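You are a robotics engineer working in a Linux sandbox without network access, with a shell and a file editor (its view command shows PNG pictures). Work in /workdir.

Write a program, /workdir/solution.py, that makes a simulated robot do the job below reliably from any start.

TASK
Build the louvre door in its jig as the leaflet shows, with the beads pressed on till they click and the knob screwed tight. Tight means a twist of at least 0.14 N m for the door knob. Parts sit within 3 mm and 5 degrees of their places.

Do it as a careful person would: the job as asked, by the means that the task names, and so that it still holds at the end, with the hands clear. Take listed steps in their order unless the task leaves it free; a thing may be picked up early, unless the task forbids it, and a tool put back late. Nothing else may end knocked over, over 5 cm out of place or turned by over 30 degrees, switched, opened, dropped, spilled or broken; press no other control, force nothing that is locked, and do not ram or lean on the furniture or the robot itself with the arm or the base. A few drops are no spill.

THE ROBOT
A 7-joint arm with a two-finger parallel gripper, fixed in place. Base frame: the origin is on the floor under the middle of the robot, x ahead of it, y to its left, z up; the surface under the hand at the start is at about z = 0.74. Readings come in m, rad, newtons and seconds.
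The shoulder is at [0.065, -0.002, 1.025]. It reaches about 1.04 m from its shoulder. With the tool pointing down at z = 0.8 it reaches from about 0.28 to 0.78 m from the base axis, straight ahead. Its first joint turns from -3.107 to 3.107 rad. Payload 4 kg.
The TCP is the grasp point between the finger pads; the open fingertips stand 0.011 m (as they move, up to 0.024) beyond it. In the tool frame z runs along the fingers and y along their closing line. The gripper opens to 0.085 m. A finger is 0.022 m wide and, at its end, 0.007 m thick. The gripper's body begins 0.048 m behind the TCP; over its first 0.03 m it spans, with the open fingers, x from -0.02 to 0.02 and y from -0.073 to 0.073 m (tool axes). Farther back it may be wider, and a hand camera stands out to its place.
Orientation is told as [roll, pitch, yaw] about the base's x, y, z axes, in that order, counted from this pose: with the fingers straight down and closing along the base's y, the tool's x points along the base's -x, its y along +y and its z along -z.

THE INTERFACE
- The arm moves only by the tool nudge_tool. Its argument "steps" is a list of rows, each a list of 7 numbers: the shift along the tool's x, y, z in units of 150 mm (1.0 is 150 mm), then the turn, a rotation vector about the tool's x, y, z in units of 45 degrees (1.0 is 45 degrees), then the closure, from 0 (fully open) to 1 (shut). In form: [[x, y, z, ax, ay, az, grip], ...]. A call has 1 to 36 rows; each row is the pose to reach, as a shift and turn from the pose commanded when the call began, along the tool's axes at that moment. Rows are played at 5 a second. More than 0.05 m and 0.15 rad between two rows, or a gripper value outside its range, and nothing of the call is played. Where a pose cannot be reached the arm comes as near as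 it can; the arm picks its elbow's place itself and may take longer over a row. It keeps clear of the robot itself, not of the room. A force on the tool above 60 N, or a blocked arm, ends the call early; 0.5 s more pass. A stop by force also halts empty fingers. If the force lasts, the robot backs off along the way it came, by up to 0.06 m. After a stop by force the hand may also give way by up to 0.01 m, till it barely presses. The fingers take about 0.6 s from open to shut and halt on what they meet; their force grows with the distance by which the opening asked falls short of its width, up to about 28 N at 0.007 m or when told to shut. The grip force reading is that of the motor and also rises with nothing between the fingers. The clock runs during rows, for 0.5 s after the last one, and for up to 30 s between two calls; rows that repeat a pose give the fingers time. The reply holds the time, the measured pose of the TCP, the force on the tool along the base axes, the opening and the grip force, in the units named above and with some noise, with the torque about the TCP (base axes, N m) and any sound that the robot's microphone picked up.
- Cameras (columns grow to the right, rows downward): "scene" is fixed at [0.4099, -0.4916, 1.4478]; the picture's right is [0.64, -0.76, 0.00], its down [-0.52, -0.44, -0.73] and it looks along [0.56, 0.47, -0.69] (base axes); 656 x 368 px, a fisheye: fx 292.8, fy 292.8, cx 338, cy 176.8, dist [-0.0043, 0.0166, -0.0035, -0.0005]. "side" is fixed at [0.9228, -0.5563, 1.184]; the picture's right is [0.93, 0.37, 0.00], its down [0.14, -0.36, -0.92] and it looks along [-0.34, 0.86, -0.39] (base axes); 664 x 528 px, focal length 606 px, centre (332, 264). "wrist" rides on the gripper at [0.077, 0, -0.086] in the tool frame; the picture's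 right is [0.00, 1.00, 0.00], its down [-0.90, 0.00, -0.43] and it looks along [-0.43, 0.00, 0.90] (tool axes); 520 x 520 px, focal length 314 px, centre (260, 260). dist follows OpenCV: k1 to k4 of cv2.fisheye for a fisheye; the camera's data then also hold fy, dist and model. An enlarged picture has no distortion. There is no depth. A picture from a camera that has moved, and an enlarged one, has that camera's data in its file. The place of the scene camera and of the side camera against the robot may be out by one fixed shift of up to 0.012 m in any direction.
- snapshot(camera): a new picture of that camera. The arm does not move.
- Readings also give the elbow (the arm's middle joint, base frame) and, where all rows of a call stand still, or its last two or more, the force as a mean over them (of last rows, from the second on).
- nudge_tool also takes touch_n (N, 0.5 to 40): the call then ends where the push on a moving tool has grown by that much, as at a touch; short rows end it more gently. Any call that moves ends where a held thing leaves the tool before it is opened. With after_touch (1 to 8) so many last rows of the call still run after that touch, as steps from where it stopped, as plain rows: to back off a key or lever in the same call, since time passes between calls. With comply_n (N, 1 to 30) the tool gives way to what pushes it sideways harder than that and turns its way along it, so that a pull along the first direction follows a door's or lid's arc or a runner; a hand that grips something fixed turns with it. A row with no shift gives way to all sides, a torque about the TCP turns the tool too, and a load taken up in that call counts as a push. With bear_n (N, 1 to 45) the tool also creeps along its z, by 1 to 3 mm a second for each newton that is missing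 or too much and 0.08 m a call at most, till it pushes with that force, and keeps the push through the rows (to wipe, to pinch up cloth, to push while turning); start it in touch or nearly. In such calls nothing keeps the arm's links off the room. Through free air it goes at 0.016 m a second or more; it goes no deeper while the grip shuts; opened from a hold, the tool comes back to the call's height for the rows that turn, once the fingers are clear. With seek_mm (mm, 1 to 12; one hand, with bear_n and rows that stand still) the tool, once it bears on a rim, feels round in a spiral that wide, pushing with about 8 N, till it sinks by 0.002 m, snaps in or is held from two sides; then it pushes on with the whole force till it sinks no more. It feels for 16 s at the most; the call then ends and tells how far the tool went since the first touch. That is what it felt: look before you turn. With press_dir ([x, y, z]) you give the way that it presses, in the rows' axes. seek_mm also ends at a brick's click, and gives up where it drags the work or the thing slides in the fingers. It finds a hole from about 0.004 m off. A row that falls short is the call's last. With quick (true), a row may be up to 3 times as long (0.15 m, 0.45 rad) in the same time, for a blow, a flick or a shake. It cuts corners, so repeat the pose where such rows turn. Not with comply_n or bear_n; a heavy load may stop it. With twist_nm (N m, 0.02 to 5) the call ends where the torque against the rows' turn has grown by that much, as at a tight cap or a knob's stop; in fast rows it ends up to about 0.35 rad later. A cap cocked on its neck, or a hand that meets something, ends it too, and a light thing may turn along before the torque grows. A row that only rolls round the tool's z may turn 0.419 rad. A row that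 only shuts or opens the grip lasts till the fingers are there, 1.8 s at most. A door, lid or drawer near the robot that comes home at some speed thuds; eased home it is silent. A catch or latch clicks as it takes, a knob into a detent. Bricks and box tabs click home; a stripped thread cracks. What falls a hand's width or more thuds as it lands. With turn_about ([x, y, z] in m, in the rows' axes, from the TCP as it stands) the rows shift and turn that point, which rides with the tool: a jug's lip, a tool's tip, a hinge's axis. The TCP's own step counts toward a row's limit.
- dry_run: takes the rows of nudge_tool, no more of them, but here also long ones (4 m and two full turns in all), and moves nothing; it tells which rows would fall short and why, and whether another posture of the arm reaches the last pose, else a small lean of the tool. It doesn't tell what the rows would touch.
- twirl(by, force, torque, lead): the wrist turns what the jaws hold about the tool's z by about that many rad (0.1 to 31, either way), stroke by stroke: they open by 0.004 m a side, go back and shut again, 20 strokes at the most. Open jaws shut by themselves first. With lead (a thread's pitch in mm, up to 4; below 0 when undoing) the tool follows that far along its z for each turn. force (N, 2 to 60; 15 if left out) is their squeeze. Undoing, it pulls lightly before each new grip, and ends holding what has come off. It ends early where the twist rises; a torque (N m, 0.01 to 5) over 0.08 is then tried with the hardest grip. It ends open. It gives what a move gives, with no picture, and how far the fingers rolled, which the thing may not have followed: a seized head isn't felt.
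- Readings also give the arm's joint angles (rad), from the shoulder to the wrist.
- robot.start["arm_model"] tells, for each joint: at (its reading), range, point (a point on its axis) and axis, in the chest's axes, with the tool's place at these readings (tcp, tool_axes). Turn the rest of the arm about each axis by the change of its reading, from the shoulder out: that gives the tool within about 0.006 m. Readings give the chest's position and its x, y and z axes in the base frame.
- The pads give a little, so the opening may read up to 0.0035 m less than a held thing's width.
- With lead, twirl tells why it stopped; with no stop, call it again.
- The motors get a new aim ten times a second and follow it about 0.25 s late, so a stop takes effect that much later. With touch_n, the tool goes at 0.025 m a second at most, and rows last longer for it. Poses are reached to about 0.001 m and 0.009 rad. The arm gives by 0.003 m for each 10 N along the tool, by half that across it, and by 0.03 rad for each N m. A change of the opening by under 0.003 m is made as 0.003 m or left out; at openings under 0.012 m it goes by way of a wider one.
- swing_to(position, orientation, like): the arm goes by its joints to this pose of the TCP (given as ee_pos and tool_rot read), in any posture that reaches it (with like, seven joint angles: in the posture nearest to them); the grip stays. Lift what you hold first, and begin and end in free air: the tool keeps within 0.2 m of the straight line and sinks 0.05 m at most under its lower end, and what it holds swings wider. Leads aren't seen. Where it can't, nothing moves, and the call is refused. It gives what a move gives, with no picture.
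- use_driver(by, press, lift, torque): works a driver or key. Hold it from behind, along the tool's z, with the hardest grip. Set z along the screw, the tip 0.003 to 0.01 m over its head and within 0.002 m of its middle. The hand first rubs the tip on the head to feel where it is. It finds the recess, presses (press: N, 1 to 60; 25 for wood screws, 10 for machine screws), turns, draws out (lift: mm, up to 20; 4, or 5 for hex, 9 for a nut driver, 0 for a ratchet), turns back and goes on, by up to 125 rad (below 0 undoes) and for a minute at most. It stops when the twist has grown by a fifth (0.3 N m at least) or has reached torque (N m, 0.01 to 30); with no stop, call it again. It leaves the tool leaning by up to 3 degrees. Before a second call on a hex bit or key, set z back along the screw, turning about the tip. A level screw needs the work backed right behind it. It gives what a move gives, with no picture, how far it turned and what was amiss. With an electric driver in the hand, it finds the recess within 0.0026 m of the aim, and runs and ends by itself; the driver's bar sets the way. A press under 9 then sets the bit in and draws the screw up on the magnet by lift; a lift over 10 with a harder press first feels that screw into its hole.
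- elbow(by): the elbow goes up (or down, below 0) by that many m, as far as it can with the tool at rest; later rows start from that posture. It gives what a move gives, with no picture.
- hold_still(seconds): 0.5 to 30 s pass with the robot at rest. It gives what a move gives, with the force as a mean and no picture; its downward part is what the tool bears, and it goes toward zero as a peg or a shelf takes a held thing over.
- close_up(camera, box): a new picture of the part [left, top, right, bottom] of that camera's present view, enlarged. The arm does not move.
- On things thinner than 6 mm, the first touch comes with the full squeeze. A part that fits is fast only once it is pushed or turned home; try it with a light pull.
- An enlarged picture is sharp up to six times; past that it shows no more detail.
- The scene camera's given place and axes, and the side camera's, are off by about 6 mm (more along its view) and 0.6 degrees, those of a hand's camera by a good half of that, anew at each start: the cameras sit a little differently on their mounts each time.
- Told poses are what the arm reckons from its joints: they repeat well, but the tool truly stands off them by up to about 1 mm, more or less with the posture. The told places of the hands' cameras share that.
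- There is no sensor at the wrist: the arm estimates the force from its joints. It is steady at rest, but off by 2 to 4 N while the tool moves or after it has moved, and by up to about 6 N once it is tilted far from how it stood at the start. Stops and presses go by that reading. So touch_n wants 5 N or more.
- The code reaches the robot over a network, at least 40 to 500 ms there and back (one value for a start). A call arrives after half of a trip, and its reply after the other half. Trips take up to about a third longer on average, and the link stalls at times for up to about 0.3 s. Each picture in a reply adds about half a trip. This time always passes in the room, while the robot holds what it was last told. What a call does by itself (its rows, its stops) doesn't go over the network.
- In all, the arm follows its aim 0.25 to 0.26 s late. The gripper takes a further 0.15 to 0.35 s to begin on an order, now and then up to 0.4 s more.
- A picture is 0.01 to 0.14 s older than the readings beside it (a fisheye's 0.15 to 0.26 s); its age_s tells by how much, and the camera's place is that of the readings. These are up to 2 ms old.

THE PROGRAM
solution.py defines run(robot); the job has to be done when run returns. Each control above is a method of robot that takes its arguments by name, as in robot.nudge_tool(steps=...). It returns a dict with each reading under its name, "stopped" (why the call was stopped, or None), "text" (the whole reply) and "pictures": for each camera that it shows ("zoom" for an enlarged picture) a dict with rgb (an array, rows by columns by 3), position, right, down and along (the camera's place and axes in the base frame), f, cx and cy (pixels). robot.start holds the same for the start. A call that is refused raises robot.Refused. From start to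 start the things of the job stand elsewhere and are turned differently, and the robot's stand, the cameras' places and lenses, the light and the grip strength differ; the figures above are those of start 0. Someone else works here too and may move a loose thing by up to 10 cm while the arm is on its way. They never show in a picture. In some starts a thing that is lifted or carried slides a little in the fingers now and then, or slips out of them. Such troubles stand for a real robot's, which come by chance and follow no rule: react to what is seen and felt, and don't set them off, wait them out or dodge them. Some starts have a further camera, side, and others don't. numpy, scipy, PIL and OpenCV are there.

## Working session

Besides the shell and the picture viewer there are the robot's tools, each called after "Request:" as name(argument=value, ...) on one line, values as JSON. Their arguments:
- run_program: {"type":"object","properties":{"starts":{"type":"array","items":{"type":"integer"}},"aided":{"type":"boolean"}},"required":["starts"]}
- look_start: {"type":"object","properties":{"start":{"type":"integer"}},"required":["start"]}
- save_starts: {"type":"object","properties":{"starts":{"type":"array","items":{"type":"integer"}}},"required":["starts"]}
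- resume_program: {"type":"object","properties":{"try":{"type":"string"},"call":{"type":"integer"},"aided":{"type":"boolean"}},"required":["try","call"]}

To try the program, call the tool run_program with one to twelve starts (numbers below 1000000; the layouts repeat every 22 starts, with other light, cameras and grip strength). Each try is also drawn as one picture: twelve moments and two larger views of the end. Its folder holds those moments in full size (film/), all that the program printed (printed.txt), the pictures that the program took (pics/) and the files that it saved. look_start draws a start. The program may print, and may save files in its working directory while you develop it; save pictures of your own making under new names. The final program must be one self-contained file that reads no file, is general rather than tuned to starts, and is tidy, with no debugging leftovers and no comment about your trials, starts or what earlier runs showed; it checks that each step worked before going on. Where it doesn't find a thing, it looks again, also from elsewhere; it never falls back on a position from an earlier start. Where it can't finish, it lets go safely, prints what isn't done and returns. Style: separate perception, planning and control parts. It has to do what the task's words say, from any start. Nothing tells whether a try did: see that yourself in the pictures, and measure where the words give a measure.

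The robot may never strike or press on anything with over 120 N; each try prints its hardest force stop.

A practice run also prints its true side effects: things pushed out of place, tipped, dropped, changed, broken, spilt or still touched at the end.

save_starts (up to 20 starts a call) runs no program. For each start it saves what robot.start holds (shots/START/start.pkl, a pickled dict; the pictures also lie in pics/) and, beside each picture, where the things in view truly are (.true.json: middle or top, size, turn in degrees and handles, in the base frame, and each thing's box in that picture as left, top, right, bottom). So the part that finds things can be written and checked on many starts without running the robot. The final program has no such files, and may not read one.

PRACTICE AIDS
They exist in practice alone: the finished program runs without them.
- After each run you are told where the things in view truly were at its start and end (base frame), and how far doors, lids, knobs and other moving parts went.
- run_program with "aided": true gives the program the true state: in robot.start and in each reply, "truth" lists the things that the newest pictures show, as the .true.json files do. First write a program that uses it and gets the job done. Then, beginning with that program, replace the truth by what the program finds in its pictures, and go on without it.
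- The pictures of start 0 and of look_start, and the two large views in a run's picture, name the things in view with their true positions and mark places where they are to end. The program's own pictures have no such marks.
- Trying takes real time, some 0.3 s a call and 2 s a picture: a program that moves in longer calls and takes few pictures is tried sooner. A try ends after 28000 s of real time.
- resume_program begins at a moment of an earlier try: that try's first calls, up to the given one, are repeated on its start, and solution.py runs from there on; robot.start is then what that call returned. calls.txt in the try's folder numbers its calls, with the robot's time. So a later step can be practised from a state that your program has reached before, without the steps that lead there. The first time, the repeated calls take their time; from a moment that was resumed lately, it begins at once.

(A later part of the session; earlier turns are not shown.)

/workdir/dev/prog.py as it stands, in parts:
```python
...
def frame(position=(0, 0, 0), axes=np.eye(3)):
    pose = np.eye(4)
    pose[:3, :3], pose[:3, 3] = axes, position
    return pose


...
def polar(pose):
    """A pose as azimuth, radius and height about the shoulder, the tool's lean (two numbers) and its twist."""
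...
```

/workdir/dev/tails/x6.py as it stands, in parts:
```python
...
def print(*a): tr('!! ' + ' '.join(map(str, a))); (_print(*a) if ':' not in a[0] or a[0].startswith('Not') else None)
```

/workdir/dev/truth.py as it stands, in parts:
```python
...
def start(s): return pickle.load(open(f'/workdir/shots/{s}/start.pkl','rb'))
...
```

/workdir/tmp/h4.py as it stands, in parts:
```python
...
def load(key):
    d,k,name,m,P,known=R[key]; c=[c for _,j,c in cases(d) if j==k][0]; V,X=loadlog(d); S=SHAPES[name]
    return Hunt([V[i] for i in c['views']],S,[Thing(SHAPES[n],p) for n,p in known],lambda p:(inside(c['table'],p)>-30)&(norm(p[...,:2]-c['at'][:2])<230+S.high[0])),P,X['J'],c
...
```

```bash
cd /workdir && cat dev/src/54_builder.py; cat dev/src/10_kit.py
```

```text
# ======================================================================================
# The job: the leaflet's steps
# ======================================================================================

ATTEMPTS = 9


def both_ways(pose, cost=0):
    return [(cost, pose), (cost, pose @ turn(z=180))]


def all_round(pose):
    """The goals for a round part, which has to stand before it is taken there."""
    return lambda stance: [(0, pose @ turn(z=yaw)) for yaw in ALL_ROUND if stance.upright]


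def peg_hole(rail, peg):
    """The pose of a peg, moved into the nearer hole of the rail."""
    holes = apply(rail.pose, grid((-STILE_Y, STILE_Y), [0], [0]))
    return frame(holes[norm(holes - peg[:3, 3]).argmin()], peg[:3, :3])


def slot_of(slat, slots):
    """The key of the slot that the slat has both its ends in, or None."""
    for key, slot in slots.items():
        ends = apply(inv(slot) @ slat.pose, grid((-73.5, 73.5), [0], [15]))
        if slat.aligned_with(slot, 40, 15) and (abs(ends[:, 1]) < 3).all() and (ends[:, 2] < 11).all():
            return key
    return None


class Builder:
    """Builds the door step by step."""

    def __init__(self, robot):
        self.arm, self.world = Arm(robot), World()
        self.lookout = Lookout(self.arm, self.world)
        self.handler = Handler(self.arm, self.world, self.lookout)
        self.jig = None
        self.goal = None                # where the part in the hand is to go

    def steps(self):
        """The job as (name, method, arguments)."""
        return [('finding the kit', self.begin), ('first stile', self.stile), ('second stile', self.stile),
                ('left rail', self.rail, -1), ('right rail', self.rail, 1),
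                *[(f'peg {k + 1}', self.peg, *corner) for k, corner in enumerate(itertools.product((-1, 1), (-1, 1)))],
                *[(f'slat {k + 1}', self.slat) for k in range(len(SLOT_X))],
                ('far bead', self.bead, PLAIN_STILE), ('near bead', self.bead, KNOB_STILE),
                ('knob', self.knob), ('tightening the knob', self.tighten)]

    def build(self):
        steps = self.steps()
        while steps and self.attempt(*steps[0]):
            steps.pop(0)
        self.attempt('clearing off', self.clear_off)
        print('Not done: ' + ', '.join(name for name, *_ in steps) if steps else 'The door is built.')

    def attempt(self, name, step, *arguments):
        """Tries a step until it has worked. A part that will not go in is put back and taken anew."""
        for count in range(ATTEMPTS):
            try:
                if self.arm.held and (self.goal is None or count % 3 == 0):
                    self.handler.leave(self.handler.taken.pose)
                step(*arguments)
                return True
            except Setback as setback:
                print(f'{name}: {setback}')
                if isinstance(setback, Dropped):
                    self.handler.lose(setback.position)
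        return False

    def begin(self):
        self.jig = self.lookout.find_the_kit()

    def clear_off(self):
        if self.arm.held:
            self.arm.touch(shift(z=-150) @ self.arm.aim)
            self.handler.let_go()
        self.arm.set_gap(FULL_GAP / 2)
        if self.jig is not None:
            self.lookout.look_at(self.jig[:3, 3], 300)

    # ---- what the steps share --------------------------------------------------------

    def choose(self, *shapes):
        """The part to go on with: the one in the hand, or else a loose one, after a look at it. Strays come first."""
        if self.arm.held:
            return self.handler.taken
        if not self.world.loose(*shapes):
            self.lookout.take_stock(self.lookout.survey())
        if not self.world.loose(*shapes):
            raise Setback(f'no {shapes[0].name} is to be found')
        thing = min(self.world.loose(*shapes), key=lambda thing: (
            thing.tries - 4.5 * thing.astray, norm(thing.position - (SHOULDER + self.jig[:3, 3]) / 2)))
        thing.tries += 1
        if thing.astray or thing.shape in PATTERNS:
            self.lookout.locate(thing)
        return thing

    def fetch(self, thing, goals):
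        """Takes the part, unless it is in the hand; returns the pose among goals(stance) that it goes to."""
        if not self.arm.held:
            self.goal = None
            self.goal = self.handler.fetch(thing, goals)
        return self.goal.copy()

    def lower(self, *part_poses, **options):
        """Moves the held part slowly through these poses; True where it has met something."""
        return self.arm.touch(*map(self.handler.tool_for, part_poses), **options)

    def end_first(self, entry, half, dip):
        """Lets a bar into a gap that it only just fits: one end goes in and up to its wall, then the other."""
        tilt = turn(y=np.degrees(dip / half))
        return self.lower(entry @ shift(-1.5, 0, 7) @ tilt, entry @ shift(-1.5) @ tilt,
                          entry @ shift(1.3) @ tilt, entry @ shift(1.3, 0, -dip), force=14, step=1.5)

    def height_over(self, goal):
        return difference(goal, self.handler.part_pose)[2]

    def settle(self, goal, within, at_worst=0.0):
        """Sees to it that the held part is down to within so much of its goal, feeling round for it if need be."""
        for options in ({}, {'seek_mm': 4}):
            if self.height_over(goal) > within:
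                self.arm.bear(12, **options)
        if self.height_over(goal) > max(within, at_worst):
            self.back_out(goal)

    def back_out(self, goal):
        self.arm.withdraw(shift(*30 * goal[:3, 2]) @ self.arm.aim)
        raise Setback(f'the {self.arm.held.shape.name} does not go in')

    def confirm(self, thing, goal, height=2.0):
        """Checks by a picture that a part which has been let go lies at its goal."""
        fit = Fit([self.arm.look()], thing.shape, goal, (1, 1, 0.3, 0.1, 0.1, 0.3), reach=2.5)
        if fit.support() < 0.6 or (abs(difference(goal, fit.pose)) > (2.5, 1.7, height, 2, 1, 1)).any():
            raise Setback(f'the {thing.shape.name} does not lie as it should')

    def accept(self, place, thing, pose):
        self.world.fitted[place], thing.pose, thing.astray = thing, pose, False

    def sight(self, views, thing):
        """Corrects the pose of a stile or rail in the door by these pictures."""
        screens = [*self.world.all(PEG, BEAD), Thing(self.arm.held.shape, self.handler.part_pose)]
        fit = Fit(views, thing.shape, thing.pose, (1, 1, 0.02, 0.003, 0.003, 0.3), reach=2.5, screens=screens)
        if fit.support() > 0.5 and steps_between(thing.pose, fit.pose, 2.4, 1.5) < 1:
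            thing.pose = fit.pose

    # ---- the steps -------------------------------------------------------------------

    def stile(self):
        thing = self.choose(*STILES)
        goal = self.fetch(thing, lambda _: [(0, self.jig @ shift(y=-STILE_Y * slot_side(thing.shape)))])
        self.handler.hover(goal @ shift(z=22))
        outward = -1.5 * slot_side(thing.shape)
        self.lower(goal @ shift(z=16), goal @ shift(z=5), goal @ shift(0, outward, 4.5), goal @ shift(0, outward, -7), force=12)
        self.settle(goal, 0.9, at_worst=1.5)
        self.confirm(self.handler.let_go(), goal, height=1.5)
        self.accept(thing.shape.name, thing, goal)

    def rail(self, side):
        goal = self.fetch(self.choose(RAIL), lambda _: both_ways(self.jig @ shift(side * RAIL_X) @ turn(z=90)))
        self.handler.hover(goal @ shift(z=38))
        outward = shift(*self.jig[:3, 0] * side * 1.2)
        self.end_first(outward @ goal @ shift(z=15), 66, 3.2)
        self.lower(outward @ goal @ shift(z=9), goal @ shift(z=5), goal @ shift(z=-8), force=14)
        self.settle(goal, 1.8)
        thing = self.handler.let_go()
        self.confirm(thing, goal)
        self.accept(('rail', side), thing, goal)

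    def peg(self, x, y):
        if not any(peg.tries for peg in self.world.all(PEG)):
            self.lookout.locate_pegs()
        thing, rail = self.choose(PEG), self.world.fitted['rail', x]
        corner = self.jig @ shift(x * RAIL_X, y * STILE_Y, 3)
        if self.arm.held or not (thing.aligned_with(corner, 30, 10) and norm((thing.middle - corner[:3, 3])[:2]) < 3):
            self.insert_peg(thing, rail, corner)
        goal = peg_hole(rail, corner)
        if not any(abs(self.handler.press(apply(goal, (0, 0, 42)), force, 35)) < 2 for force in (25, 45)):
            raise Setback('the peg does not go home')
        self.accept(('peg', x, y), thing, goal)

    def insert_peg(self, thing, rail, corner):
        goal = self.fetch(thing, all_round(corner))
        self.sight(self.handler.hover(goal @ shift(z=41), apply(goal, [(0, 0, 27), (0, 0, 52)])), rail)
        goal = peg_hole(rail, goal)
        self.lower(goal @ shift(z=38), goal @ shift(z=3), force=12, step=2)
        self.settle(goal, 25)
        self.handler.let_go(rise=max(self.height_over(goal), 3) + 20)

    def slat(self):
        thing = self.choose(SLAT)
        free = {k: self.jig @ slot for k, slot in enumerate(SLOTS) if ('slat', k) not in self.world.fitted}
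        if self.arm.held or slot_of(thing, free) is None:
            self.insert_slat(thing, free)
        index = slot_of(thing, free)
        goal = free[index] @ shift(z=-SLOT_DEPTH)
        if self.push_slat(goal) > 2.5:
            raise Setback('the slat does not go home')
        self.confirm(thing, goal)
        self.accept(('slat', index), thing, goal)

    def insert_slat(self, thing, free):
        """Starts a slat in a pair of slots as deep as the hand can go, and lets it slide in."""
        def goals(stance):
            """The hand needs room on the slat's lower side to hold it by its faces, on its upper side by its edges."""
            slot, ways = (min(free), ((19.5, 0), (8, 0))) if stance.upright else (max(free), ((12, 0), (8, 0), (7, 8)))
            return [goal for rank, (depth, flatter) in enumerate(ways)
                    for goal in both_ways(free[slot] @ turn(x=flatter) @ shift(z=-depth), 3 * rank)]

        goal = self.fetch(thing, goals)
        depth = (30 - (inv(self.jig) @ goal)[2, 3]) / goal[2, 2]
        mouth = goal @ shift(z=depth)
        local, upright = inv(self.jig) @ mouth, self.handler.grip.stance.upright
        self.handler.stand_on(self.jig @ shift(RAIL_X if upright else local[0, 3] - 2.5, 0, 30) @ turn(z=heading(local[:3, 0])))
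        self.handler.hover(mouth @ shift(-16 * np.sign(inv(self.arm.held.pose)[0, 0]), 0, 22), freedom=GAUGED)
        self.end_first(mouth @ shift(z=0.5), 73.5, 5)
        self.lower(goal, force=10)
        if self.height_over(mouth) > -5.5:
            self.back_out(mouth)
        self.handler.let_go(6 if upright else 4)
        thing.pose = goal

    def push_slat(self, goal):
        """Pushes a slat down its slots with the shut fingers; returns by how much it still stands out."""
        arm, top = self.arm, goal @ shift(z=30)
        side = 90 * np.sign(arm.aim[:3, 0] @ self.jig[:3, 1])
        axes = frame(axes=self.jig[:3, :3]) @ turn(y=20) @ turn(z=side) @ DOWNWARD
        far, near, home = (shift(*apply(top, (0, 0, back)) + (0, 0, 1)) @ axes @ shift(z=-fingertip(0)) for back in (45, 28, 0.5))
        arm.set_gap(0)
        arm.travel(self.world, far)
        arm.touch(near, home, force=10, step=5)
        short = (arm.pose[:3, 3] - home[:3, 3]) @ top[:3, 2]
        arm.withdraw(far)
        return short

    def bead(self, shape):
        stile, side = self.world.fitted[shape.name], slot_side(shape)
        seat = inv(stile.pose) @ self.fetch(self.choose(BEAD), lambda _: both_ways(stile.pose @ shift(0, side * PIN_Y, 30)))
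        self.sight(self.handler.hover(stile.pose @ shift(0, -24 * side, 32) @ seat), stile)
        goal, self.arm.heard = stile.pose @ seat, ''
        self.arm.line(self.handler.tool_for(goal @ shift(z=30)))
        self.lower(goal @ shift(z=12), goal @ shift(z=-8), force=10, step=1.5)
        self.settle(goal, 4)
        thing = self.handler.let_go()
        if 'snap' not in self.arm.heard:
            self.confirm(thing, goal)
        for x, force in ((0, 30), (0, 45), (-PIN_X, 45), (PIN_X, 45)):
            if 'snap' not in self.arm.heard:
                self.handler.press(apply(goal, (x, 0, 8)), force)
        if 'snap' not in self.arm.heard:
            raise Setback('the bead has not clicked')
        self.accept(('bead', side), thing, goal)

    def knob(self):
        stud = self.world.fitted[KNOB_STILE.name].pose @ shift(0, STUD_Y, 30)
        goal = self.fetch(self.choose(KNOB), all_round(stud @ shift(z=6))) @ shift(z=-6)
        self.handler.hover(goal @ shift(z=35), apply(goal, [(0, 0, 0), (0, 0, 60)]), freedom=UNTILTED)
        self.lower(goal @ shift(z=20), goal @ shift(z=-5), force=7, step=2)
        self.settle(goal, 9.5)
        self.accept('knob', self.handler.hand_over(), goal)

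    def tighten(self):
        arm, knob = self.arm, self.world.fitted['knob']
        tight = any('torque asked' in self.screw(knob, 31) for _ in range(5))
        height = self.handler.press(apply(knob.pose, (0, 0, 32)), 0)
        if tight and height > 1.5:          # it has jammed on its way down
            self.screw(knob, -2 * np.pi * np.clip(7 - height, 1, 2))
        if abs(height) > 1.5 or not tight:
            raise Setback('the knob is not screwed down')

    def screw(self, knob, angle):
        """Turns the knob on its stud, with the fingertips just clear of the bead; returns why the turning has ended."""
        arm, tool = self.arm, self.handler.upright_at(apply(knob.pose, (0, 0, 14)), KNOB_WIDTH)
        arm.set_gap(KNOB_WIDTH + 16)
        ending = 'blocked' if arm.touch(tool, force=10, step=5) else str(arm.twirl(angle)['stopped'])
        arm.set_gap(KNOB_WIDTH + 16)
        arm.withdraw(shift(z=45) @ arm.aim)
        return ending


def run(robot):
    Builder(robot).build()
# ======================================================================================
# The kit and the hand
# ======================================================================================

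BOARD = 12.0                            # thickness of the jig's board
STILE_Y, RAIL_X = 88.0, 147.0           # middles of the stiles and rails in the jig
SLOT_X = 10.2 + 26.0 * np.arange(-4, 5)  # middles of the slots' mouths along a stile
PIN_X, PIN_Y = 90.0, 9.5                # a bead's pins on a stile, y towards the slots
STUD_Y = -13.0
BEAD_ROLL = 36.0                        # how a bead leans that lies on its pins and on one edge
SLOT_DEPTH = 33.6                       # from a slot's mouth to its bottom, at 45 degrees


def stile_shape(name, side):
    """A stile with its slots towards `side` (+1 or -1 along y); z = 0 is its underside."""
    spots = [((x, 0, 15), 4.25, -1) for x in (-RAIL_X, RAIL_X)]
    spots += [((x, side * PIN_Y, 30), 2.75, -1) for x in (-PIN_X, PIN_X)]
    notches = []
    for x in SLOT_X:
        notches.append(((x - 5.45, side * 15, 30), (x - 5.45, side * 21, 30), (1, 0, 0)))
        notches.append(((x - 4.5, side * 14, 30), (x + 2, side * 14, 30), (0, side, 0)))
    stud = [lathe((3, 30), (3, 42), centre=(0, STUD_Y))] if side > 0 else []
    return Shape(name, [box(168, 22, (0, 15)), box(126, 22, (0, 30))], spots, notches, stud)


KNOB_STILE = stile_shape('knob stile', 1)
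PLAIN_STILE = stile_shape('plain stile', -1)
STILES = (KNOB_STILE, PLAIN_STILE)
RAIL = Shape('rail', [box(110, 21, (15, 30)), box(66, 21, (0, 30))],
             spots=[((x, 0, 30), 4.25, -1) for x in (-STILE_Y, STILE_Y)])
PEG = Shape('peg', [lathe((3, 0), (4, 1.5), (4, 40.5), (3, 42))])
SLAT = Shape('slat', [np.vstack([box(73.5, 3, (1.5, 28.5)), box(73.5, 1.5, (0, 30))])])
BEAD = Shape('bead', [box(125, 12, (0, 8))], spots=[((x, 0, -7), 2.3, 1) for x in (-PIN_X, PIN_X)],
             extras=[lathe((2.5, -7), (2.5, 0), centre=(x, 0)) for x in (-PIN_X, PIN_X)])
KNOB = Shape('knob', [lathe((9, 0), (9, 2), (7.8, 9)), lathe((8, 10.5), (16, 15.5), (16, 25.5), (14.8, 27), (8, 30.8), (1, 32))],
             spots=[((0, 0, 0), 3, -1)])

JIG = Shape('jig', [box(195, 136.5, (-BOARD, 0))], extras=[box(116, 65.6, (0, 3))],
            spots=[((sx * x, sy * y, 10.1), 3.0, 1)
                   for x, y in ((138.4, 120.4), (178.4, 80.4)) for sx in (-1, 1) for sy in (-1, 1)])
FENCES = Shape('fences', [box(157, (110.4, 129), (0, 10)), box(157, (-129, -110.4), (0, 10)),
                          box((168.4, 187), 99, (0, 10)), box((-187, -168.4), 99, (0, 10))])
RACK = Shape('slat rack', [box(62, 121, (0, 8)), box((45, 55), 122, (0, 24)), box((-55, -45), 122, (0, 24))])
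BLOCK = Shape('peg block', [box(32, 32, (0, 18))])
REST = Shape('bead rest', [box(65, 41, (0, 5)), box((55, 65), 41, (0, 12)), box((-65, -55), 41, (0, 12))])
LEAFLET = Shape('leaflet', [np.vstack([box(212, (0, 190), (0, 4)), box(212, (142, 152), (270, 278))])])
PEG_HOLES = grid((-18, 18), (-18, 18))
RACK_Y = 26.0 * np.arange(-4, 5)
SLOTS = [shift(x, 0, 30) @ turn(y=45) @ turn(z=90) for x in SLOT_X]      # a slat at each slot's mouth, in the jig
CONTENTS = {RACK: (SLAT, [shift(0, y, 15) for y in RACK_Y]), BLOCK: (PEG, [shift(x, y, 6) for x, y in PEG_HOLES])}
# Where parts sink into other things: (that thing, the part, its poses there).
SEATS = [*((holder, *contents) for holder, contents in CONTENTS.items()),
         (JIG, SLAT, [slot @ shift(z=-SLOT_DEPTH) for slot in SLOTS]),
         (JIG, PEG, [shift(x, y, 15) for x, y in grid((-RAIL_X, RAIL_X), (-STILE_Y, STILE_Y))]),
         (KNOB_STILE, BEAD, [shift(0, PIN_Y, 30)]), (PLAIN_STILE, BEAD, [shift(0, -PIN_Y, 30)]),
         (KNOB_STILE, KNOB, [shift(0, STUD_Y, 36)])]
KNOB_WIDTH = 32.0

CAMERA_MOUNT = shift(76.7, 0, -86) @ turn(y=-25.5) @ turn(z=90)
FULL_GAP = 85.0


def slot_side(stile):
    return 1 if stile is KNOB_STILE else -1


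def fingertip(gap):
    """How far the fingertips stand beyond the TCP at this opening."""
    return 24.2 - 57 * (1 - np.sqrt(1 - ((gap / 2 - 5.5) / 57) ** 2))


def finger_solids(gap):
    """Pads, their backing, the links and the palm, in the tool frame."""
    half, tip = gap / 2, fingertip(gap)
    finger = [box(12, (half, half + 8.5), (tip - 38, tip + 1)),
              box(10, (half + 2, half + 15), (tip - 38, tip - 4)),
              np.vstack([box(18, (half + 1.5, half + 15), (tip - 50, tip - 38)), box(18, (8, 21), (-82, -74))]),
              np.vstack([box(10, (half + 8, half + 35), (tip - 56, tip - 40)), box(10, (50, 75), (-90, -73))])]
    return finger + [solid * (1, -1, 1) for solid in finger] + [box(20, 28, (-80, -50.5))]


@functools.lru_cache
def hand_points(gap):
    """Points on the outside of the hand, its camera and the wrist, in the tool frame."""
    half, tip = gap / 2, fingertip(gap)
    pad = grid((-11, -5.5, 0, 5.5, 11), (half, half + 7.5), (tip, tip - 6, tip - 12, tip - 24))
    backing = grid((-9, 0, 9), [half + 14], (tip - 5, tip - 12, tip - 24))
    links = grid((-19, 0, 19), (half + 8, half + 16), [tip - 37])
    elbows = np.vstack([grid((-9, 9), [half + 34], (tip - 41, tip - 52)), grid((-9, 9), [74], (-74, -90))])
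    finger = np.vstack([pad, backing, links, elbows])
    boxes = [box(20, 20, (-75, -48)), box((-66, -38), 19, (-110, -64)), box((62, 104), 22, (-110, -72)),
             box((45, 95), 46, (-170, -125))]
    wrist = lathe(*[(47, z) for z in (-90, -130, -170, -220, -270, -320)])[::3]
    return np.vstack([finger, finger * (1, -1, 1), *boxes, wrist])
```

```bash
cd /workdir && cat runs/030_start116/calls.txt | cut -c1-300 | head -30; cat runs/030_start116/printed.txt | head -20; ls runs/030_start116 shots | head -60
```

```text
1 5.0 s nudge_tool
2 8.1 s nudge_tool
3 8.5 s snapshot
4 11.6 s nudge_tool
5 12.0 s snapshot
6 15.3 s nudge_tool
7 15.7 s snapshot
8 17.3 s nudge_tool
9 18.4 s nudge_tool
10 19.5 s nudge_tool
11 21.4 s nudge_tool
12 22.6 s nudge_tool
13 23.7 s nudge_tool
14 26.0 s nudge_tool
Not done: finding the kit, first stile, second stile, left rail, right rail, peg 1, peg 2, peg 3, peg 4, slat 1, slat 2, slat 3, slat 4, slat 5, slat 6, slat 7, slat 8, slat 9, far bead, near bead, knob, tightening the knob
runs/030_start116:
calls.txt
ckpt.pkl
film
film.png
log.pkl
pics
printed.txt
solution.py
trace.txt

shots:
0
1
10
11
12
13
14
15
16
17
18
19
2
20
21
22
23
24
25
3
4
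44
45
5
6
7
8
9
```

```bash
cd /workdir && cat dev/viz.py | head -60; cat dev/tails/log.py 2>/dev/null || ls dev; for r in runs/030_start1* runs/029_start1*; do echo $r $(grep -m1 'view 0 ' $r/trace.txt); done
```

```text
import sys,pickle,time; sys.path.insert(0,'/workdir/dev')
from prog import *
np.set_printoptions(precision=2,suppress=True,linewidth=200)
def draw(fit,k=2,idx=None):
    out=[]
    for e in fit.edges:
        im=cv2.resize(e.view.rgb[...,::-1],None,fx=k,fy=k,interpolation=cv2.INTER_CUBIC)
        im[cv2.resize(e.covered,None,fx=k,fy=k,interpolation=cv2.INTER_NEAREST)>0,0]=90
        px=e.view.project(apply(fit.pose,e.points)); ag=e.agreement(fit.pose)
        for p,a in zip(px,ag): cv2.circle(im,tuple((((p+.5)*k-.5)*16).astype(int)),14,(255,255,0) if a>.5 else (0,0,255),-1,cv2.LINE_AA,4)
        out.append(im)
    return out
def tile(ims,cols,W=None,name='tmp/a.png'):
    W=W or ims[0].shape[0]; ims=[cv2.resize(i,(W,W),interpolation=cv2.INTER_AREA) for i in ims]
    while len(ims)%cols: ims.append(0*ims[0])
    cv2.imwrite('/workdir/'+name,np.vstack([np.hstack(ims[k:k+cols]) for k in range(0,len(ims),cols)]))
def six(T): return difference(np.eye(4),T)
def loadlog(d):
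    L,extra=pickle.load(open(f'/workdir/runs/{d}/log.pkl','rb')); o=Optics()
    class Lazy:
        def __len__(s): return len(L)
        def __getitem__(s,k):
            if isinstance(k,slice): return [s[i] for i in range(len(L))[k]]
            p=L[k]; return View(dict(p,rgb=cv2.imdecode(p['png'],1)),p['gap']*1000,o)
    V=Lazy(); V.optics=o; V.raw=L
    if isinstance(extra,dict) and 'colour' in extra: o.table_colour=extra['colour']; o.mount_error=extra['mount']
    else: o.table_colour=table_colour(V[:12])
    return V,extra
import prog as _p
SHAPES={s.name:s for s in vars(_p).values() if isinstance(s,Shape)}
def overlay(v,shape,pose,k=2,screens=()):
    """model edges at a pose, coloured by agreement"""
    e=Edges(v,shape,pose,v.covered(screens)).measure(.5)
    class F: edges=[e]
    F.pose=pose
    return draw(F,k)[0]
def showfits(d,ids,cols=3,W=620,crop=None):
    V,X=loadlog(d); ims=[]
    for i in ids:
        _,vs,name,guess,pose,scr=X['fits'][i]
        for j in vs:
            im=overlay(V[j],SHAPES[name],pose,2,[Thing(SHAPES[n],p) for n,p in scr])
            if crop: x,y,s=crop; im=im[2*y:2*(y+s),2*x:2*(x+s)].copy()
            cv2.putText(im,f'fit{i} v{j} {name}',(5,25),0,.8,(0,255,255),2); ims.append(im)
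    tile(ims,cols,W)
def showviews(d,ids,cols=3,W=520):
    V,X=loadlog(d); ims=[]
    for j in ids:
        im=V[j].rgb[...,::-1].copy(); cv2.putText(im,f'v{j}',(5,20),0,.6,(0,255,255),2); ims.append(im)
    tile(ims,cols,W)
def world_of(X):
    w=World()
    for n,p in X['things']: w.add(SHAPES[n],p)
    return w
import pickle, time
np.set_printoptions(precision=2, suppress=True, linewidth=170)
LOG = []
_init = View.__init__
def _view_init(self, picture, gap, optics):
    _init(self, picture, gap, optics)
    self.index = len(LOG)
    LOG.append(dict({k: v for k, v in picture.items() if k != 'rgb'}, gap=gap / 1000, png=cv2.imencode('.png', self.rgb)[1]))
View.__init__ = _view_init
def six(T): return difference(np.eye(4), T)
def dump(extra=None): pickle.dump((LOG, extra), open('log.pkl', 'wb'))
runs/030_start112 view 0 q=[ 0.1 0.1 -0.2 1.4 0. 1.4 -0. ]
runs/030_start113 view 0 q=[ 0.1 0.1 0.2 1.4 -0. 1.4 0. ]
runs/030_start114 view 0 q=[-1.3 0.1 -0.1 1.4 0. 1.4 -0. ]
runs/030_start115 view 0 q=[-1.4 0.1 -0.2 1.4 0. 1.4 -0. ]
runs/030_start116 view 0 q=[ 2.1 -0.2 1.9 1.5 0.2 1.4 -0.2]
runs/030_start117 view 0 q=[-0.1 0.1 0.3 1.4 -0. 1.4 0. ]
runs/030_start118 view 0 q=[ 0.2 0.1 0.3 1.4 -0. 1.4 0. ]
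runs/030_start119 view 0 q=[ 1.2 0.1 0.1 1.4 -0. 1.4 0. ]
runs/030_start120 view 0 q=[ 0.2 0.1 0.3 1.4 -0. 1.4 0. ]
runs/030_start121 view 0 q=[-0.7 0.2 -0.9 1.4 0.2 1.4 -0.2]
runs/030_start122 view 0 q=[ 0. 0.1 0.3 1.4 -0. 1.4 0. ]
runs/030_start123 view 0 q=[-0.2 0.1 0.3 1.4 -0. 1.4 0. ]
runs/029_start100 view 0 q=[ 1. 0.1 0.1 1.4 -0. 1.4 0. ]
runs/029_start101 view 0 q=[ 1. 0.1 0.2 1.4 -0. 1.4 0. ]
runs/029_start102 view 0 q=[-0.7 0.1 0. 1.4 0. 1.4 0. ]
runs/029_start103 view 0 q=[-0.5 0.2 -0.7 1.4 0.1 1.4 -0.1]
runs/029_start104 view 0 q=[-0.2 0.1 -0.6 1.4 0.1 1.4 -0.1]
runs/029_start105 view 0 q=[ 0.3 0.1 -0.3 1.4 0. 1.4 -0. ]
runs/029_start106 view 0 q=[-0.2 0.1 0.2 1.4 -0. 1.4 0. ]
runs/029_start107 view 0 q=[-0.4 0.1 0.2 1.4 -0. 1.4 0. ]
runs/029_start108 view 0 q=[-0.4 0.1 0.2 1.4 -0. 1.4 0. ]
runs/029_start109 view 0 q=[-0.8 0.1 -0.1 1.4 0. 1.4 -0. ]
runs/029_start110 view 0 q=[ 0.7 0.1 0.1 1.4 -0. 1.4 0. ]
runs/029_start111 view 0 q=[-0.4 0.1 0.1 1.4 -0. 1.4 0. ]
```

```bash
cd /workdir && ls dev dev/tails* 2>/dev/null; cat dev/build.py; python3 - <<'E'
import pickle,numpy as np
np.set_printoptions(precision=2,suppress=True,linewidth=170)
import sys; sys.path.insert(0,'dev')
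from prog import *
for s in list(range(26))+[44,45]:
    st=pickle.load(open(f'shots/{s}/start.pkl','rb'))
    ax=Rotation.from_euler('xyz', st['tool_rot']).as_matrix() @ np.diag([-1, 1, -1])
    p=frame(1000*np.array(st['ee_pos']),ax)
    print(s,np.array(st['joint angles']),polar(p),np.array(st['elbow']))
print(st['arm_model'])
E
grep -h ' q=' runs/030_start121/trace.txt | head -30
```

```text
dev:
build.py
ev.sh
lib0.py
prog.py
src
sub.py
tails
tr.sh
truth.py
viz.py

dev/tails:
cal0.py
drop.py
log.py
small.py
survey0.py
t1.py
trace.py
x1.py
x2.py
x4.py
x5.py
x6.py
import sys,glob,pickle,base64,zlib
src=''.join(open(f).read().rstrip('\n')+'\n\n\n' for f in sorted(glob.glob('/workdir/dev/src/*.py')))
src=src.rstrip('\n')+'\n'
open('/workdir/dev/prog.py','w').write(src)
for t in sys.argv[1:]:
    if t.startswith('resume:'):
        _,run,step=t.split(':'); C=pickle.load(open(f'/workdir/runs/{run}/ckpt.pkl','rb'))
        c=[c for c in C if c['step']==int(step)][0]; print('resume at call',c['calls'])
        src+=f"\nimport base64,zlib\nRESUME=pickle.loads(zlib.decompress(base64.b64decode({base64.b64encode(zlib.compress(pickle.dumps(c)))!r})))\n"
    else: src+='\n\n'+open(f'/workdir/dev/tails/{t}.py').read()
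open('/workdir/solution.py','w').write(src)
compile(src,'solution.py','exec'); print('built',len(src.splitlines()),'lines')
0 [ 1.16  0.28 -0.01  1.57  0.    1.29  1.98] [  66.93  417.94 1032.7     0.      0.    113.07] [0.11 0.1  1.43]
1 [ 0.07  0.5   0.69  1.41 -0.32  1.34 -2.51] [ -20.37  487.17 1009.1     0.      0.   -159.74] [0.27 0.01 1.39]
2 [ 0.74  0.27 -0.06  1.56  0.02  1.31  2.34] [  45.4   415.72 1038.7     0.      0.    134.6 ] [0.15 0.07 1.43]
3 [-0.57  0.5  -1.29  1.41  0.48  1.58  2.47] [  11.98  411.87 1091.1     0.      0.    168.02] [ 0.22 -0.12  1.4 ]
4 [ 0.39  0.52  0.77  1.44 -0.36  1.33 -2.74] [  -4.74  483.76 1003.8     0.     -0.06 -175.37] [0.26 0.07 1.39]
5 [-1.27  0.33  0.    1.44  0.    1.38 -1.87] [ -72.95  444.84 1052.4     0.      0.   -107.05] [ 0.09 -0.13  1.42]
6 [-0.79  0.85 -1.62  1.46  0.86  1.68  2.42] [  -2.73  443.4  1036.9    -0.28   -0.19 -177.16] [ 0.27 -0.23  1.31]
7 [ 0.86  0.32 -0.01  1.51  0.    1.31  2.27] [  49.82  434.43 1035.2     0.07   -0.09  130.18] [0.15 0.1  1.43]
8 [-0.36  0.41 -1.09  1.51  0.36  1.44  2.4 ] [  21.7   403.18 1065.4     0.      0.    158.3 ] [ 0.21 -0.07  1.41]
9 [ 1.28  0.31 -0.02  1.57  0.01  1.26  1.84] [  74.17  428.24 1020.2    -0.08   -0.14  105.71] [0.1  0.12 1.43]
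10 [ 0.86  0.29 -0.04  1.57  0.01  1.28  2.24] [  51.28  419.78 1029.5     0.      0.    128.72] [0.14 0.09 1.43]
11 [ 1.16  0.35 -0.    1.5   0.    1.28  1.98] [  66.84  447.69 1020.7     0.      0.    113.16] [0.12 0.13 1.42]
12 [-0.13  0.43 -0.75  1.35  0.29  1.47  2.54] [  20.01  450.83 1067.9     0.04    0.11  160.1 ] [ 0.23 -0.03  1.41]
13 [ 0.96  0.34  0.03  1.58 -0.01  1.22  2.21] [  54.07  435.44 1005.3    -0.03   -0.16  125.93] [0.14 0.11 1.42]
14 [-0.92  0.32  0.    1.66 -0.    1.16 -2.22] [ -52.3   420.74  990.3     0.09   -0.07 -127.7 ] [ 0.14 -0.11  1.42]
15 [ 0.26  0.5   0.71  1.41 -0.33  1.35 -2.69] [  -9.9   484.42 1012.6     0.      0.   -170.16] [0.26 0.05 1.39]
16 [-0.49  0.59 -0.95  1.47  0.48  1.33  2.65] [  4.5  466.14 995.8    0.     0.   175.5 ] [ 0.26 -0.11  1.38]
17 [ 0.22  0.51  0.74  1.42 -0.35  1.34 -2.6 ] [ -13.56  485.02 1006.7     0.      0.   -166.44] [0.27 0.04 1.39]
18 [-0.74  0.81 -1.56  1.59  0.82  1.54  2.31] [   3.12  423.03 1006.2    -0.24   -0.27  177.17] [ 0.27 -0.21  1.32]
19 [-0.98  0.35  0.01  1.5  -0.    1.3  -2.15] [ -56.18  444.65 1026.8    -0.03    0.16 -123.82] [ 0.13 -0.12  1.42]
20 [-0.37  0.46  0.43  1.26 -0.19  1.46 -2.36] [ -36.03  494.01 1055.      0.      0.   -143.97] [ 0.23 -0.07  1.4 ]
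21 [-0.31  0.41 -0.99  1.42  0.34  1.49  2.48] [  19.57  419.21 1081.2     0.      0.    160.43] [ 0.21 -0.06  1.41]
22 [ 0.63  0.45 -0.09  1.22  0.04  1.47  2.43] [  39.24  495.28 1061.9    -0.09    0.07  140.87] [0.21 0.1  1.4 ]
23 [-0.28  0.48  0.5   1.36 -0.23  1.35 -2.37] [ -33.33  492.14 1017.1     0.      0.   -146.79] [ 0.25 -0.06  1.4 ]
24 [ 0.92  0.29 -0.03  1.57  0.01  1.28  2.19] [  54.04  422.01 1027.8     0.      0.    125.96] [0.14 0.09 1.43]
25 [-0.97  0.27  0.    1.41  0.    1.47 -2.17] [ -55.38  423.13 1088.8     0.      0.   -124.74] [ 0.12 -0.09  1.43]
44 [ 0.77  0.24 -0.11  1.75  0.03  1.16  2.24] [ 49.78 385.3  998.7    0.     0.   130.16] [0.13 0.06 1.43]
45 [ 0.24  0.4   0.75  1.62 -0.28  1.23 -2.57] [ -16.31  433.75  995.4     0.05    0.02 -163.69] [0.22 0.03 1.41]
{'at': [0.23614, 0.39741, 0.74944, 1.6249, -0.28466, 1.23255, -2.57122], 'range': [[-3.05433, 3.05433], [-2.19911, 2.19911], [-3.05433, 3.05433], [0.03491, 2.53073], [-3.05433, 3.05433], [-2.04204, 2.04204], [-3.05433, 3.05433]], 'point': [[0.06, 0.0, -0.1284], [0.0613, -0.0052, 0.0], [0.1419, 0.0076, 0.194], [0.2239, 0.0322, 0.3863], [0.3922, -0.0684, 0.3153], [0.4764, -0.1221, 0.28], [0.4765, -0.1217, 0.1126]], 'axis': [[0.0, 0.0, 1.0], [-0.234, 0.9722, 0.0], [-0.3762, -0.0906, -0.9221], [0.4395, 0.8587, -0.2636], [-0.7941, 0.5086, 0.3328], [0.5397, 0.8419, 0.0012], [0.0002, -0.0015, 1.0]], 'slides': [False, False, False, False, False, False, False], 'tcp': [0.4764, -0.1215, -0.0295], 'tool_axes': [[-1.0, -0.0003, 0.0002], [-0.0003, 1.0, 0.0015], [-0.0002, 0.0015, -1.0]]}
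  view 0 q=[-0.7  0.2 -0.9  1.4  0.2  1.4 -0.2]
  view 1 q=[-0.3  0.2 -1.1  1.4  0.3  1.5 -0.2]
  view 2 q=[ 0.2  0.3 -1.3  1.4  0.3  1.5 -0.3]
  view 3 q=[ 0.7  0.3 -1.4  1.4  0.4  1.5 -0.3]
  view 4 q=[ 1.2  0.6 -1.7  1.4  0.7  1.7 -0.6]
  view 5 q=[-1.4  0.7 -1.9  1.4  0.8  1.8 -0.8]
  view 6 q=[-0.7  0.8 -1.6  1.4  1.2  1.3 -0.7]
  view 7 q=[-0.2  0.8 -1.6  1.4  1.2  1.3 -0.7]
  view 8 q=[ 0.3  0.8 -1.6  1.4  1.1  1.3 -0.7]
  view 9 q=[ 0.9  0.8 -1.6  1.4  1.1  1.3 -0.7]
  view 10 q=[-0.4  0.9 -1.6  1.9  1.2  1.2 -0.7]
  view 11 q=[ 0.2  1.3 -1.5  1.2  1.3  1.6  1. ]
  view 12 q=[-0.1  1.1 -1.6  1.3  1.1  1.8  1. ]
  view 13 q=[-0.1  0.8 -1.4  1.1  0.8  1.8 -0.3]
  view 14 q=[-0.6  1.1 -1.3  1.7  1.1  1.3 -0.2]
  view 15 q=[-0.1  0.8 -1.1  1.2  0.7  1.5 -1.7]
  view 16 q=[ 0.3  0.8 -1.5  1.3  0.8  1.7 -0.6]
  view 17 q=[ 0.3  1.1 -1.2  1.7  1.1  1.2 -1. ]
  view 18 q=[-0.2  0.9 -1.   1.8  0.9  1.  -2. ]
  view 19 q=[-0.2  0.8 -1.   1.8  0.8  1.  -1.9]
  view 20 q=[ 0.7  0.9 -1.4  0.9  0.9  1.8 -0.5]
  view 21 q=[ 0.6  1.1 -1.2  1.4  1.   1.3 -1.1]
  view 22 q=[ 0.7  0.9 -1.4  0.9  0.9  1.8 -0.5]
  view 23 q=[ 0.4  1.1 -1.2  1.6  1.1  1.2 -1.2]
  view 24 q=[ 0.1  1.1 -0.9  1.2  0.9  1.2 -1.8]
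  view 25 q=[ 0.1  1.1 -0.9  1.1  0.8  1.3 -1.8]
  view 26 q=[ 0.7  1.  -1.4  1.6  1.   1.4 -0.8]
  view 27 q=[ 0.8  1.  -1.1  1.6  1.   1.2 -1.7]
  view 28 q=[ 0.2  1.  -1.6  1.5  1.2  1.7  0.9]
  view 29 q=[ 0.1  0.9 -1.4  1.4  0.9  1.5 -0.4]
```

```bash
cd /workdir && python3 - <<'E'
import re,glob,numpy as np
np.set_printoptions(precision=2,suppress=True,linewidth=170)
for f in sorted(glob.glob('runs/0[23]*_start*/trace.txt')):
    q=[np.array(m.split(),float) for m in re.findall(r' q=\[([^\]]*)\]',open(f).read())]
    if len(q)<3: continue
    q=np.array(q)
    if f[5:8] in('027','029','030'): print(f[5:18],len(q),'first',q[0,:3],'maxabs',abs(q).max(0),'end',q[-1,:3])
E
```

```text
027_start12/t 44 first [ 0.1  0.1 -0.3] maxabs [1.5 1.4 1.2 1.9 0.7 1.8 1.4] end [0.9 0.4 0.1]
027_start16/t 68 first [-0.3  0.1 -0.4] maxabs [1.4 1.7 1.9 2.2 1.4 1.9 2. ] end [-0.6  0.9 -1.7]
027_start17/t 86 first [0.  0.1 0.3] maxabs [1.3 1.4 1.1 1.8 0.6 1.9 2.4] end [0.6 0.6 0. ]
027_start18/t 113 first [-0.7  0.2 -0.9] maxabs [1.7 1.3 1.9 1.7 1.3 1.9 2.1] end [ 0.   0.9 -1.2]
027_start19/t 100 first [-1.2  0.1 -0.2] maxabs [1.5 1.3 1.3 2.1 0.6 1.8 2.2] end [-0.1  0.4  0.4]
027_start20/t 59 first [-0.6  0.1  0.1] maxabs [1.2 1.2 0.9 2.1 0.5 1.6 2.1] end [-1.   0.6 -0.2]
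027_start21/t 90 first [-0.1  0.1 -0.5] maxabs [1.3 1.3 1.  2.1 0.6 1.8 2.2] end [-0.1  0.4  0.4]
027_start4/tr 86 first [0.2 0.1 0.3] maxabs [1.2 1.3 1.  2.2 0.6 1.8 1.7] end [0.  0.3 0.4]
027_start5/tr 92 first [-1.4  0.1 -0.2] maxabs [1.7 1.4 1.3 2.2 0.9 2.  2. ] end [-0.2  0.4  0.3]
027_start6/tr 141 first [-0.8  0.2 -1. ] maxabs [1.9 1.4 1.9 2.  1.3 1.8 2.1] end [-0.1  0.9 -1.4]
027_start7/tr 96 first [1.  0.1 0.2] maxabs [1.3 1.4 1.2 1.9 0.8 1.9 2.4] end [0.5 0.5 0.1]
027_start9/tr 89 first [1.4 0.1 0.2] maxabs [1.4 1.4 1.  1.8 0.7 1.8 2.6] end [0.6 0.6 0. ]
029_start100/ 557 first [1.  0.1 0.1] maxabs [1.4 1.4 1.4 2.4 1.2 1.9 2.5] end [0.6 0.6 0. ]
029_start101/ 414 first [1.  0.1 0.2] maxabs [1.4 1.4 1.4 2.4 1.3 1.8 2.3] end [0.5 1.  0.8]
029_start102/ 97 first [-0.7  0.1  0. ] maxabs [1.4 1.3 1.  2.2 0.5 1.5 1.9] end [0.2 0.3 0.4]
029_start103/ 784 first [-0.5  0.2 -0.7] maxabs [2.1 1.3 1.3 2.4 1.4 1.7 2.6] end [-0.1  0.4  0.4]
029_start104/ 113 first [-0.2  0.1 -0.6] maxabs [1.6 1.6 1.2 2.3 1.1 1.8 2.3] end [0.5 0.5 0.1]
029_start105/ 535 first [ 0.3  0.1 -0.3] maxabs [1.6 1.4 1.9 2.2 1.3 2.  2.7] end [0.6 0.6 0. ]
029_start106/ 985 first [-0.2  0.1  0.2] maxabs [2.1 1.3 1.9 2.3 1.6 1.9 2.2] end [ 0.4  1.2 -1.2]
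029_start107/ 487 first [-0.4  0.1  0.2] maxabs [2.7 1.6 1.9 2.4 1.4 1.8 2.5] end [-0.1  0.4  0.4]
029_start108/ 99 first [-0.4  0.1  0.2] maxabs [1.2 1.3 0.8 2.1 0.7 1.9 2.2] end [-0.2  0.4  0.4]
029_start109/ 561 first [-0.8  0.1 -0.1] maxabs [1.4 1.4 1.7 2.4 1.4 1.9 2.1] end [-0.1  0.4  0.4]
029_start110/ 299 first [0.7 0.1 0.1] maxabs [1.4 1.3 1.2 2.3 1.3 1.9 2.3] end [0.9 1.2 1.1]
029_start111/ 133 first [-0.4  0.1  0.1] maxabs [1.5 1.3 1.1 2.3 1.3 1.9 2.3] end [-0.1  0.4  0.3]
030_start112/ 126 first [ 0.1  0.1 -0.2] maxabs [1.4 1.5 1.7 2.2 1.5 1.9 2. ] end [0.6 0.5 0.1]
030_start113/ 203 first [0.1 0.1 0.2] maxabs [1.8 1.2 1.  2.3 1.3 1.9 2.6] end [-0.2  0.4  0.3]
030_start114/ 73 first [-1.3  0.1 -0.1] maxabs [1.6 1.3 1.9 2.1 2.7 1.9 3. ] end [0.6 1.  1.8]
030_start115/ 159 first [-1.4  0.1 -0.2] maxabs [1.7 1.3 1.3 2.3 0.8 1.7 2.1] end [-0.2  0.4  0.4]
030_start116/ 3 first [ 2.1 -0.2  1.9] maxabs [3.  0.3 1.9 1.5 0.3 1.5 0.3] end [ 3.  -0.3  1.7]
030_start117/ 218 first [-0.1  0.1  0.3] maxabs [1.9 1.4 1.7 2.3 1.5 1.9 2.7] end [-0.   0.7 -0.9]
030_start118/ 149 first [0.2 0.1 0.3] maxabs [1.7 1.3 1.5 2.1 1.1 1.8 2.4] end [0.6 0.6 0. ]
030_start119/ 269 first [1.2 0.1 0.1] maxabs [1.5 1.3 1.5 2.4 1.2 1.9 2.5] end [ 0.4  0.6 -0.3]
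030_start120/ 101 first [0.2 0.1 0.3] maxabs [1.9 1.4 1.7 2.2 2.6 1.9 3. ] end [1.5 1.  1.7]
030_start121/ 169 first [-0.7  0.2 -0.9] maxabs [1.8 1.3 1.9 2.4 1.5 1.8 2. ] end [1.2 0.8 0.5]
030_start122/ 141 first [0.  0.1 0.3] maxabs [1.2 1.4 1.1 2.1 1.  1.8 2.4] end [0.6 0.6 0. ]
030_start123/ 132 first [-0.2  0.1  0.3] maxabs [1.5 1.4 0.7 2.3 0.7 1.7 1.9] end [0.6 0.5 0.1]
```

```bash
cd /workdir && cat dev/tr.sh; dev/tr.sh 030_start114 'peg 4' 70 190
```

```text
#!/bin/bash
# usage: tr.sh run pattern-from [lines] [width]
sed -n "/$2/,\$p" /workdir/runs/$1/trace.txt | grep -v '^  view' | sed -E 's/ +/ /g; s/\[ /[/g; s/ \]/]/g; s/-0\. /0 /g; s/([0-9])\. /\1 /g; s/([0-9])\.\]/\1]/g; s/nudge //; s/stopped in row/row/; s/\{.touch_n.: ([0-9]+)\}/T\1/' | cut -c1-${4:-230} | head -${3:-60}
== 7 peg 4
 TAKE peg at=[-428 138.2 15.1] up=[0 0 1] yaw=174 (0.0, 30.0, 14.0, 45.0, 0.0, 0.0, 0.0) w=8.0
 #193 n=4 F=[-0.7 -1.6 -0.1] gap=22.0 | err=[0.2 0.3 0 0.1 -0.2 -0]
 #194 n=20 F=[-0.8 -1.4 -0.5] gap=22.0 | err=[-0.5 -0.2 -0.7 0.2 0 0]
 fit47 peg v[56, 57] d=[0.41 0.09 0 0.1 0 -0] sup=0.95/0.00 n=74
 #197 n=13 T9 F=[-1.4 -1.2 0.8] gap=22.0 | err=[0.1 -0.2 -0.7 0.2 -0.1 0]
 #198 n=4 F=[-1.4 -1.2 1] gap=7.5 | err=[0.2 -0.1 -0.9 0.2 0 0]
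 #199 n=6 F=[-0.3 -2 -0.7] gap=7.5 | err=[0.2 -0.4 -1 0.2 -0.1 0] part=[-428.5 138.4 29.2]
 #200 n=11 F=[-1.1 -0.9 -1] gap=12.5 
 #201 n=2 F=[0.1 -1 -0.4] gap=12.5 | err=[-0.3 0.3 0 -0.2 0 -0.1]
 PROVOKED peg at [-43 171 44]
!! peg 4: the peg has slipped out of the fingers
 #202 n=4 F=[0 -1 -0.3] gap=22.3 | err=[-0.1 0.3 -0.1 -0.2 0 -0]
 #203 n=5 F=[-0.5 -0.4 1] gap=22.9 | err=[0.3 -0.2 -0.4 -0.2 0 -0.1]
 #204 n=4 F=[-0.6 -0.5 1] gap=0.0 | err=[0.3 -0.1 -0.3 -0.2 0 -0]
 #205 n=23 F=[-0.3 -2.5 -0.1] gap=0.0 | err=[0.7 0.9 0.4 0.2 -0.4 -0]
 #206 n=3 F=[-1 -0.8 0.2] gap=0.0 | err=[-0.2 0.1 -0.5 -0.1 0 0]
 #208 n=18 F=[-0.9 -0.8 -0.9] gap=0.0 | err=[0 0.3 -0.1 0.2 -0.1 -0.1]
 #210 n=9 F=[0.5 0 1.4] gap=0.0 | err=[-0.4 0.3 -0.3 -0.1 0.1 -0]
 #212 n=19 F=[-1.5 -1.1 0.1] gap=0.0 | err=[0.5 0.4 0.5 -0.1 -0.1 -0.1]
 likely v[58, 59, 60, 61] 0.52@[-156 199 -8] 0.37@[8 109 9] 0.36@[-78 109 11] 0.36@[45 109 11]
 #214 n=21 F=[-0.4 -1.6 0.5] gap=0.0 
 #215 n=13 F=[-1 -1.1 0.2] gap=0.0 | err=[-0.2 0.1 -0.6 0 0.2 -0.1]
 #217 n=18 F=[-2.1 -1.1 -0.6] gap=0.0 | err=[0.2 0 -0.7 0 0 0.2]
 #219 n=19 F=[-1 -1.7 0.7] gap=0.0 | err=[0 -0.4 -0.3 0 -0.2 -0]
 #221 n=10 F=[-1.1 0.2 0.1] gap=0.0 | err=[0.1 0.5 -0.3 0 -0.1 0.1]
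 likely v[62, 63, 64, 65] 0.51@[-156 200 -9] 0.30@[-145 200 -27] 0.29@[-176 196 -15] 0.26@[-171 187 -24]
 HUNT1 peg v[62, 63, 64, 65] m=1.39 sc=0.48 at=[-156.2 199.6 -8.7] up=[1 0 0.02] yaw=-169
 TAKE peg at=[-156.2 199.6 -8.7] up=[1 0 0.02] yaw=-169 (0.0, 1.8, 14.0, 180.0, 40.0, 0.0, 0.0) w=8.0
 #223 n=4 F=[-1.4 0.5 0.3] gap=22.0 | err=[-0.1 0.3 -0.4 0 -0.1 0.1]
 #224 n=21 F=[-0.9 -1.7 1.7] gap=22.0 
 #225 n=10 F=[-1.3 -2.1 1.4] gap=22.0 | err=[0.4 0 -0.7 0 0 0.1]
 fit48 peg v[66, 67] d=[0.12 0.09 -0.24 0.23 -0.02 -0] sup=0.97/0.00 n=110
 #228 n=13 T9 F=[-1.9 -0.7 3.8] gap=22.0 | err=[-1.1 -0.2 -0.7 -0.1 0.1 -0]
 #229 n=4 F=[-2.5 -1 3.9] gap=7.5 | err=[-0.9 -0.6 -1.1 -0.1 0.1 -0.1]
 #230 n=6 F=[-1.4 -1.8 0.1] gap=7.5 | err=[0.1 -0.1 0.1 -0.1 0.1 -0] part=[-134.9 204 24.5]
 LEAVE at=[-277.4 191 9.1] up=[0 0 1] yaw=174
 #231 n=23 F=[-1.2 -0.2 3.1] gap=7.5 | err=[-0.3 0 0.3 0.2 -0.2 0.1] part=[-277.5 190.9 12.7]
 #232 n=21 T6 F=[-0.7 -0.1 3.4] gap=7.5 row 11: TOUCH' | err=[26.7 -0.2 -22.2 0.2 0.2 -0] part=[-277.7 191.3 -12.1]
 #233 n=4 F=[-0.6 -0.1 3] gap=21.5 | err=[0.3 -0.1 0.2 0.1 0.2 -0.1]
 #234 n=7 F=[-0.3 -1 3.3] gap=21.5 | err=[-0.4 0.4 0.4 0.1 0.1 -0.1]
 #235 n=4 F=[0.3 -1.4 3.4] gap=31.6 | err=[-0.3 0.4 0.3 0.1 0.2 -0]
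 #236 n=6 F=[0.2 -0.1 3.1] gap=31.6 | err=[-0.1 0.1 -0.5 0.1 0.2 -0]
 #237 n=4 F=[0.2 -0.1 3.1] gap=0.0 | err=[-0.1 0.1 -0.5 0.1 0.2 -0]
 #238 n=23 F=[-0.7 -2 -0.4] gap=0.0 | err=[0 -0.1 -0.2 0.1 -0.1 -0.2]
 #240 n=18 F=[-0.9 -0.2 -1.2] gap=0.0 | err=[0 0 0.3 -0.1 -0.2 0.1]
 #242 n=9 F=[-0.3 0 0.5] gap=0.0 | err=[-0.3 -0.1 0 -0.1 0.2 0]
 #244 n=19 F=[-1.3 -1.7 0.8] gap=0.0 out of reach, approached as far as the arm can: row 12 (row 12: joint 7 at its end (1 is at the shoulder); short by 0.008 m and 0.087 rad) | err=[-2.4 51
!! peg 4: the arm was stopped on its way
 #245 n=4 F=[-1.2 -1.5 0.6] gap=9.9 | err=[-0.1 0 -0.1 0 -0.1 0]
 #246 n=5 F=[-1.3 0.1 -1.4] gap=9.9 out of reach, approached as far as the arm can: row 2 (row 2: joint 6, 7 at its end (1 is at the shoulder); short by 0.011 m and 0.0 rad) | err=[0 7.9 29.
 #247 n=4 F=[-1.8 -0.6 -1.4] gap=0.0 | err=[0 -1 0.1 0 -0.1 0]
 #248 n=22 F=[-1.3 -2.1 -1] gap=0.0 | err=[0.6 0.3 -0.7 -0.1 0.3 -0.1]
 #250 n=18 F=[-0.3 -1 -0.7] gap=0.0 | err=[0.8 -0.3 -0.8 0.3 0.2 0.2]
 #251 n=3 F=[-0.8 -1.4 -0.9] gap=0.0 | err=[-0.6 0.2 0.3 -0.2 0 -0.3]
 #253 n=9 F=[-1.7 -0.2 2.1] gap=0.0 | err=[-0.2 0.5 -0.6 0 0.1 -0.1]
 #255 n=19 F=[-0.2 -0.3 0.6] gap=0.0 out of reach, approached as far as the arm can: row 6 (row 6: joint 7 at its end (1 is at the shoulder); short by 0.005 m and 0.052 rad) | err=[-12.9 105
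!! peg 4: the arm was stopped on its way
 #256 n=4 F=[-0.2 -0.4 1.5] gap=9.9 | err=[-0.9 0 -0.2 0 0 -0.1]
 #257 n=5 F=[-0.7 -1 -0.3] gap=9.9 out of reach, approached as far as the arm can: row 2 (row 2: joint 7 at its end (1 is at the shoulder); short by 0.011 m and 0.0 rad) | err=[-9.9 4.7 29.3
 #258 n=4 F=[0.4 -1.5 1.2] gap=0.0 | err=[0.1 0 0 -0.5 0.1 -0.1]
 #259 n=21 F=[-0.7 -1.2 -0.3] gap=0.0 
 #260 n=5 F=[-0.4 -0.3 0.4] gap=0.0 | err=[0.1 0.2 1.1 0.1 -0.1 0.1]
 #262 n=18 F=[-1.5 -1.4 -0.1] gap=0.0 | err=[0.1 0.6 -0.4 -0.1 0 -0.1]
 #264 n=9 F=[-0.5 -1 1] gap=0.0 | err=[0.2 0.8 -1.1 -0.2 -0.2 0.1]
 #265 n=3 F=[-0.2 0.4 2.4] gap=0.0 | err=[-0.5 -0.8 0.1 0.1 0.1 0.2]
 #267 n=19 F=[-1.6 -0.7 -0.7] gap=0.0 out of reach, approached as far as the arm can: row 10 (row 10: joint 7 at its end (1 is at the shoulder); short by 0.01 m and 0.105 rad) | err=[-8.9 71
!! peg 4: the arm was stopped on its way
 #268 n=4 F=[-1.7 -0.6 -0.6] gap=9.9 | err=[-0.1 0 0.1 0 0 0]
 #269 n=5 F=[0.5 -0.3 -0.5] gap=9.9 out of reach, approached as far as the arm can: row 3 (row 3: joint 6, 7 at its end (1 is at the shoulder); short by 0.011 m and 0.017 rad) | err=[-2.4 6.
```

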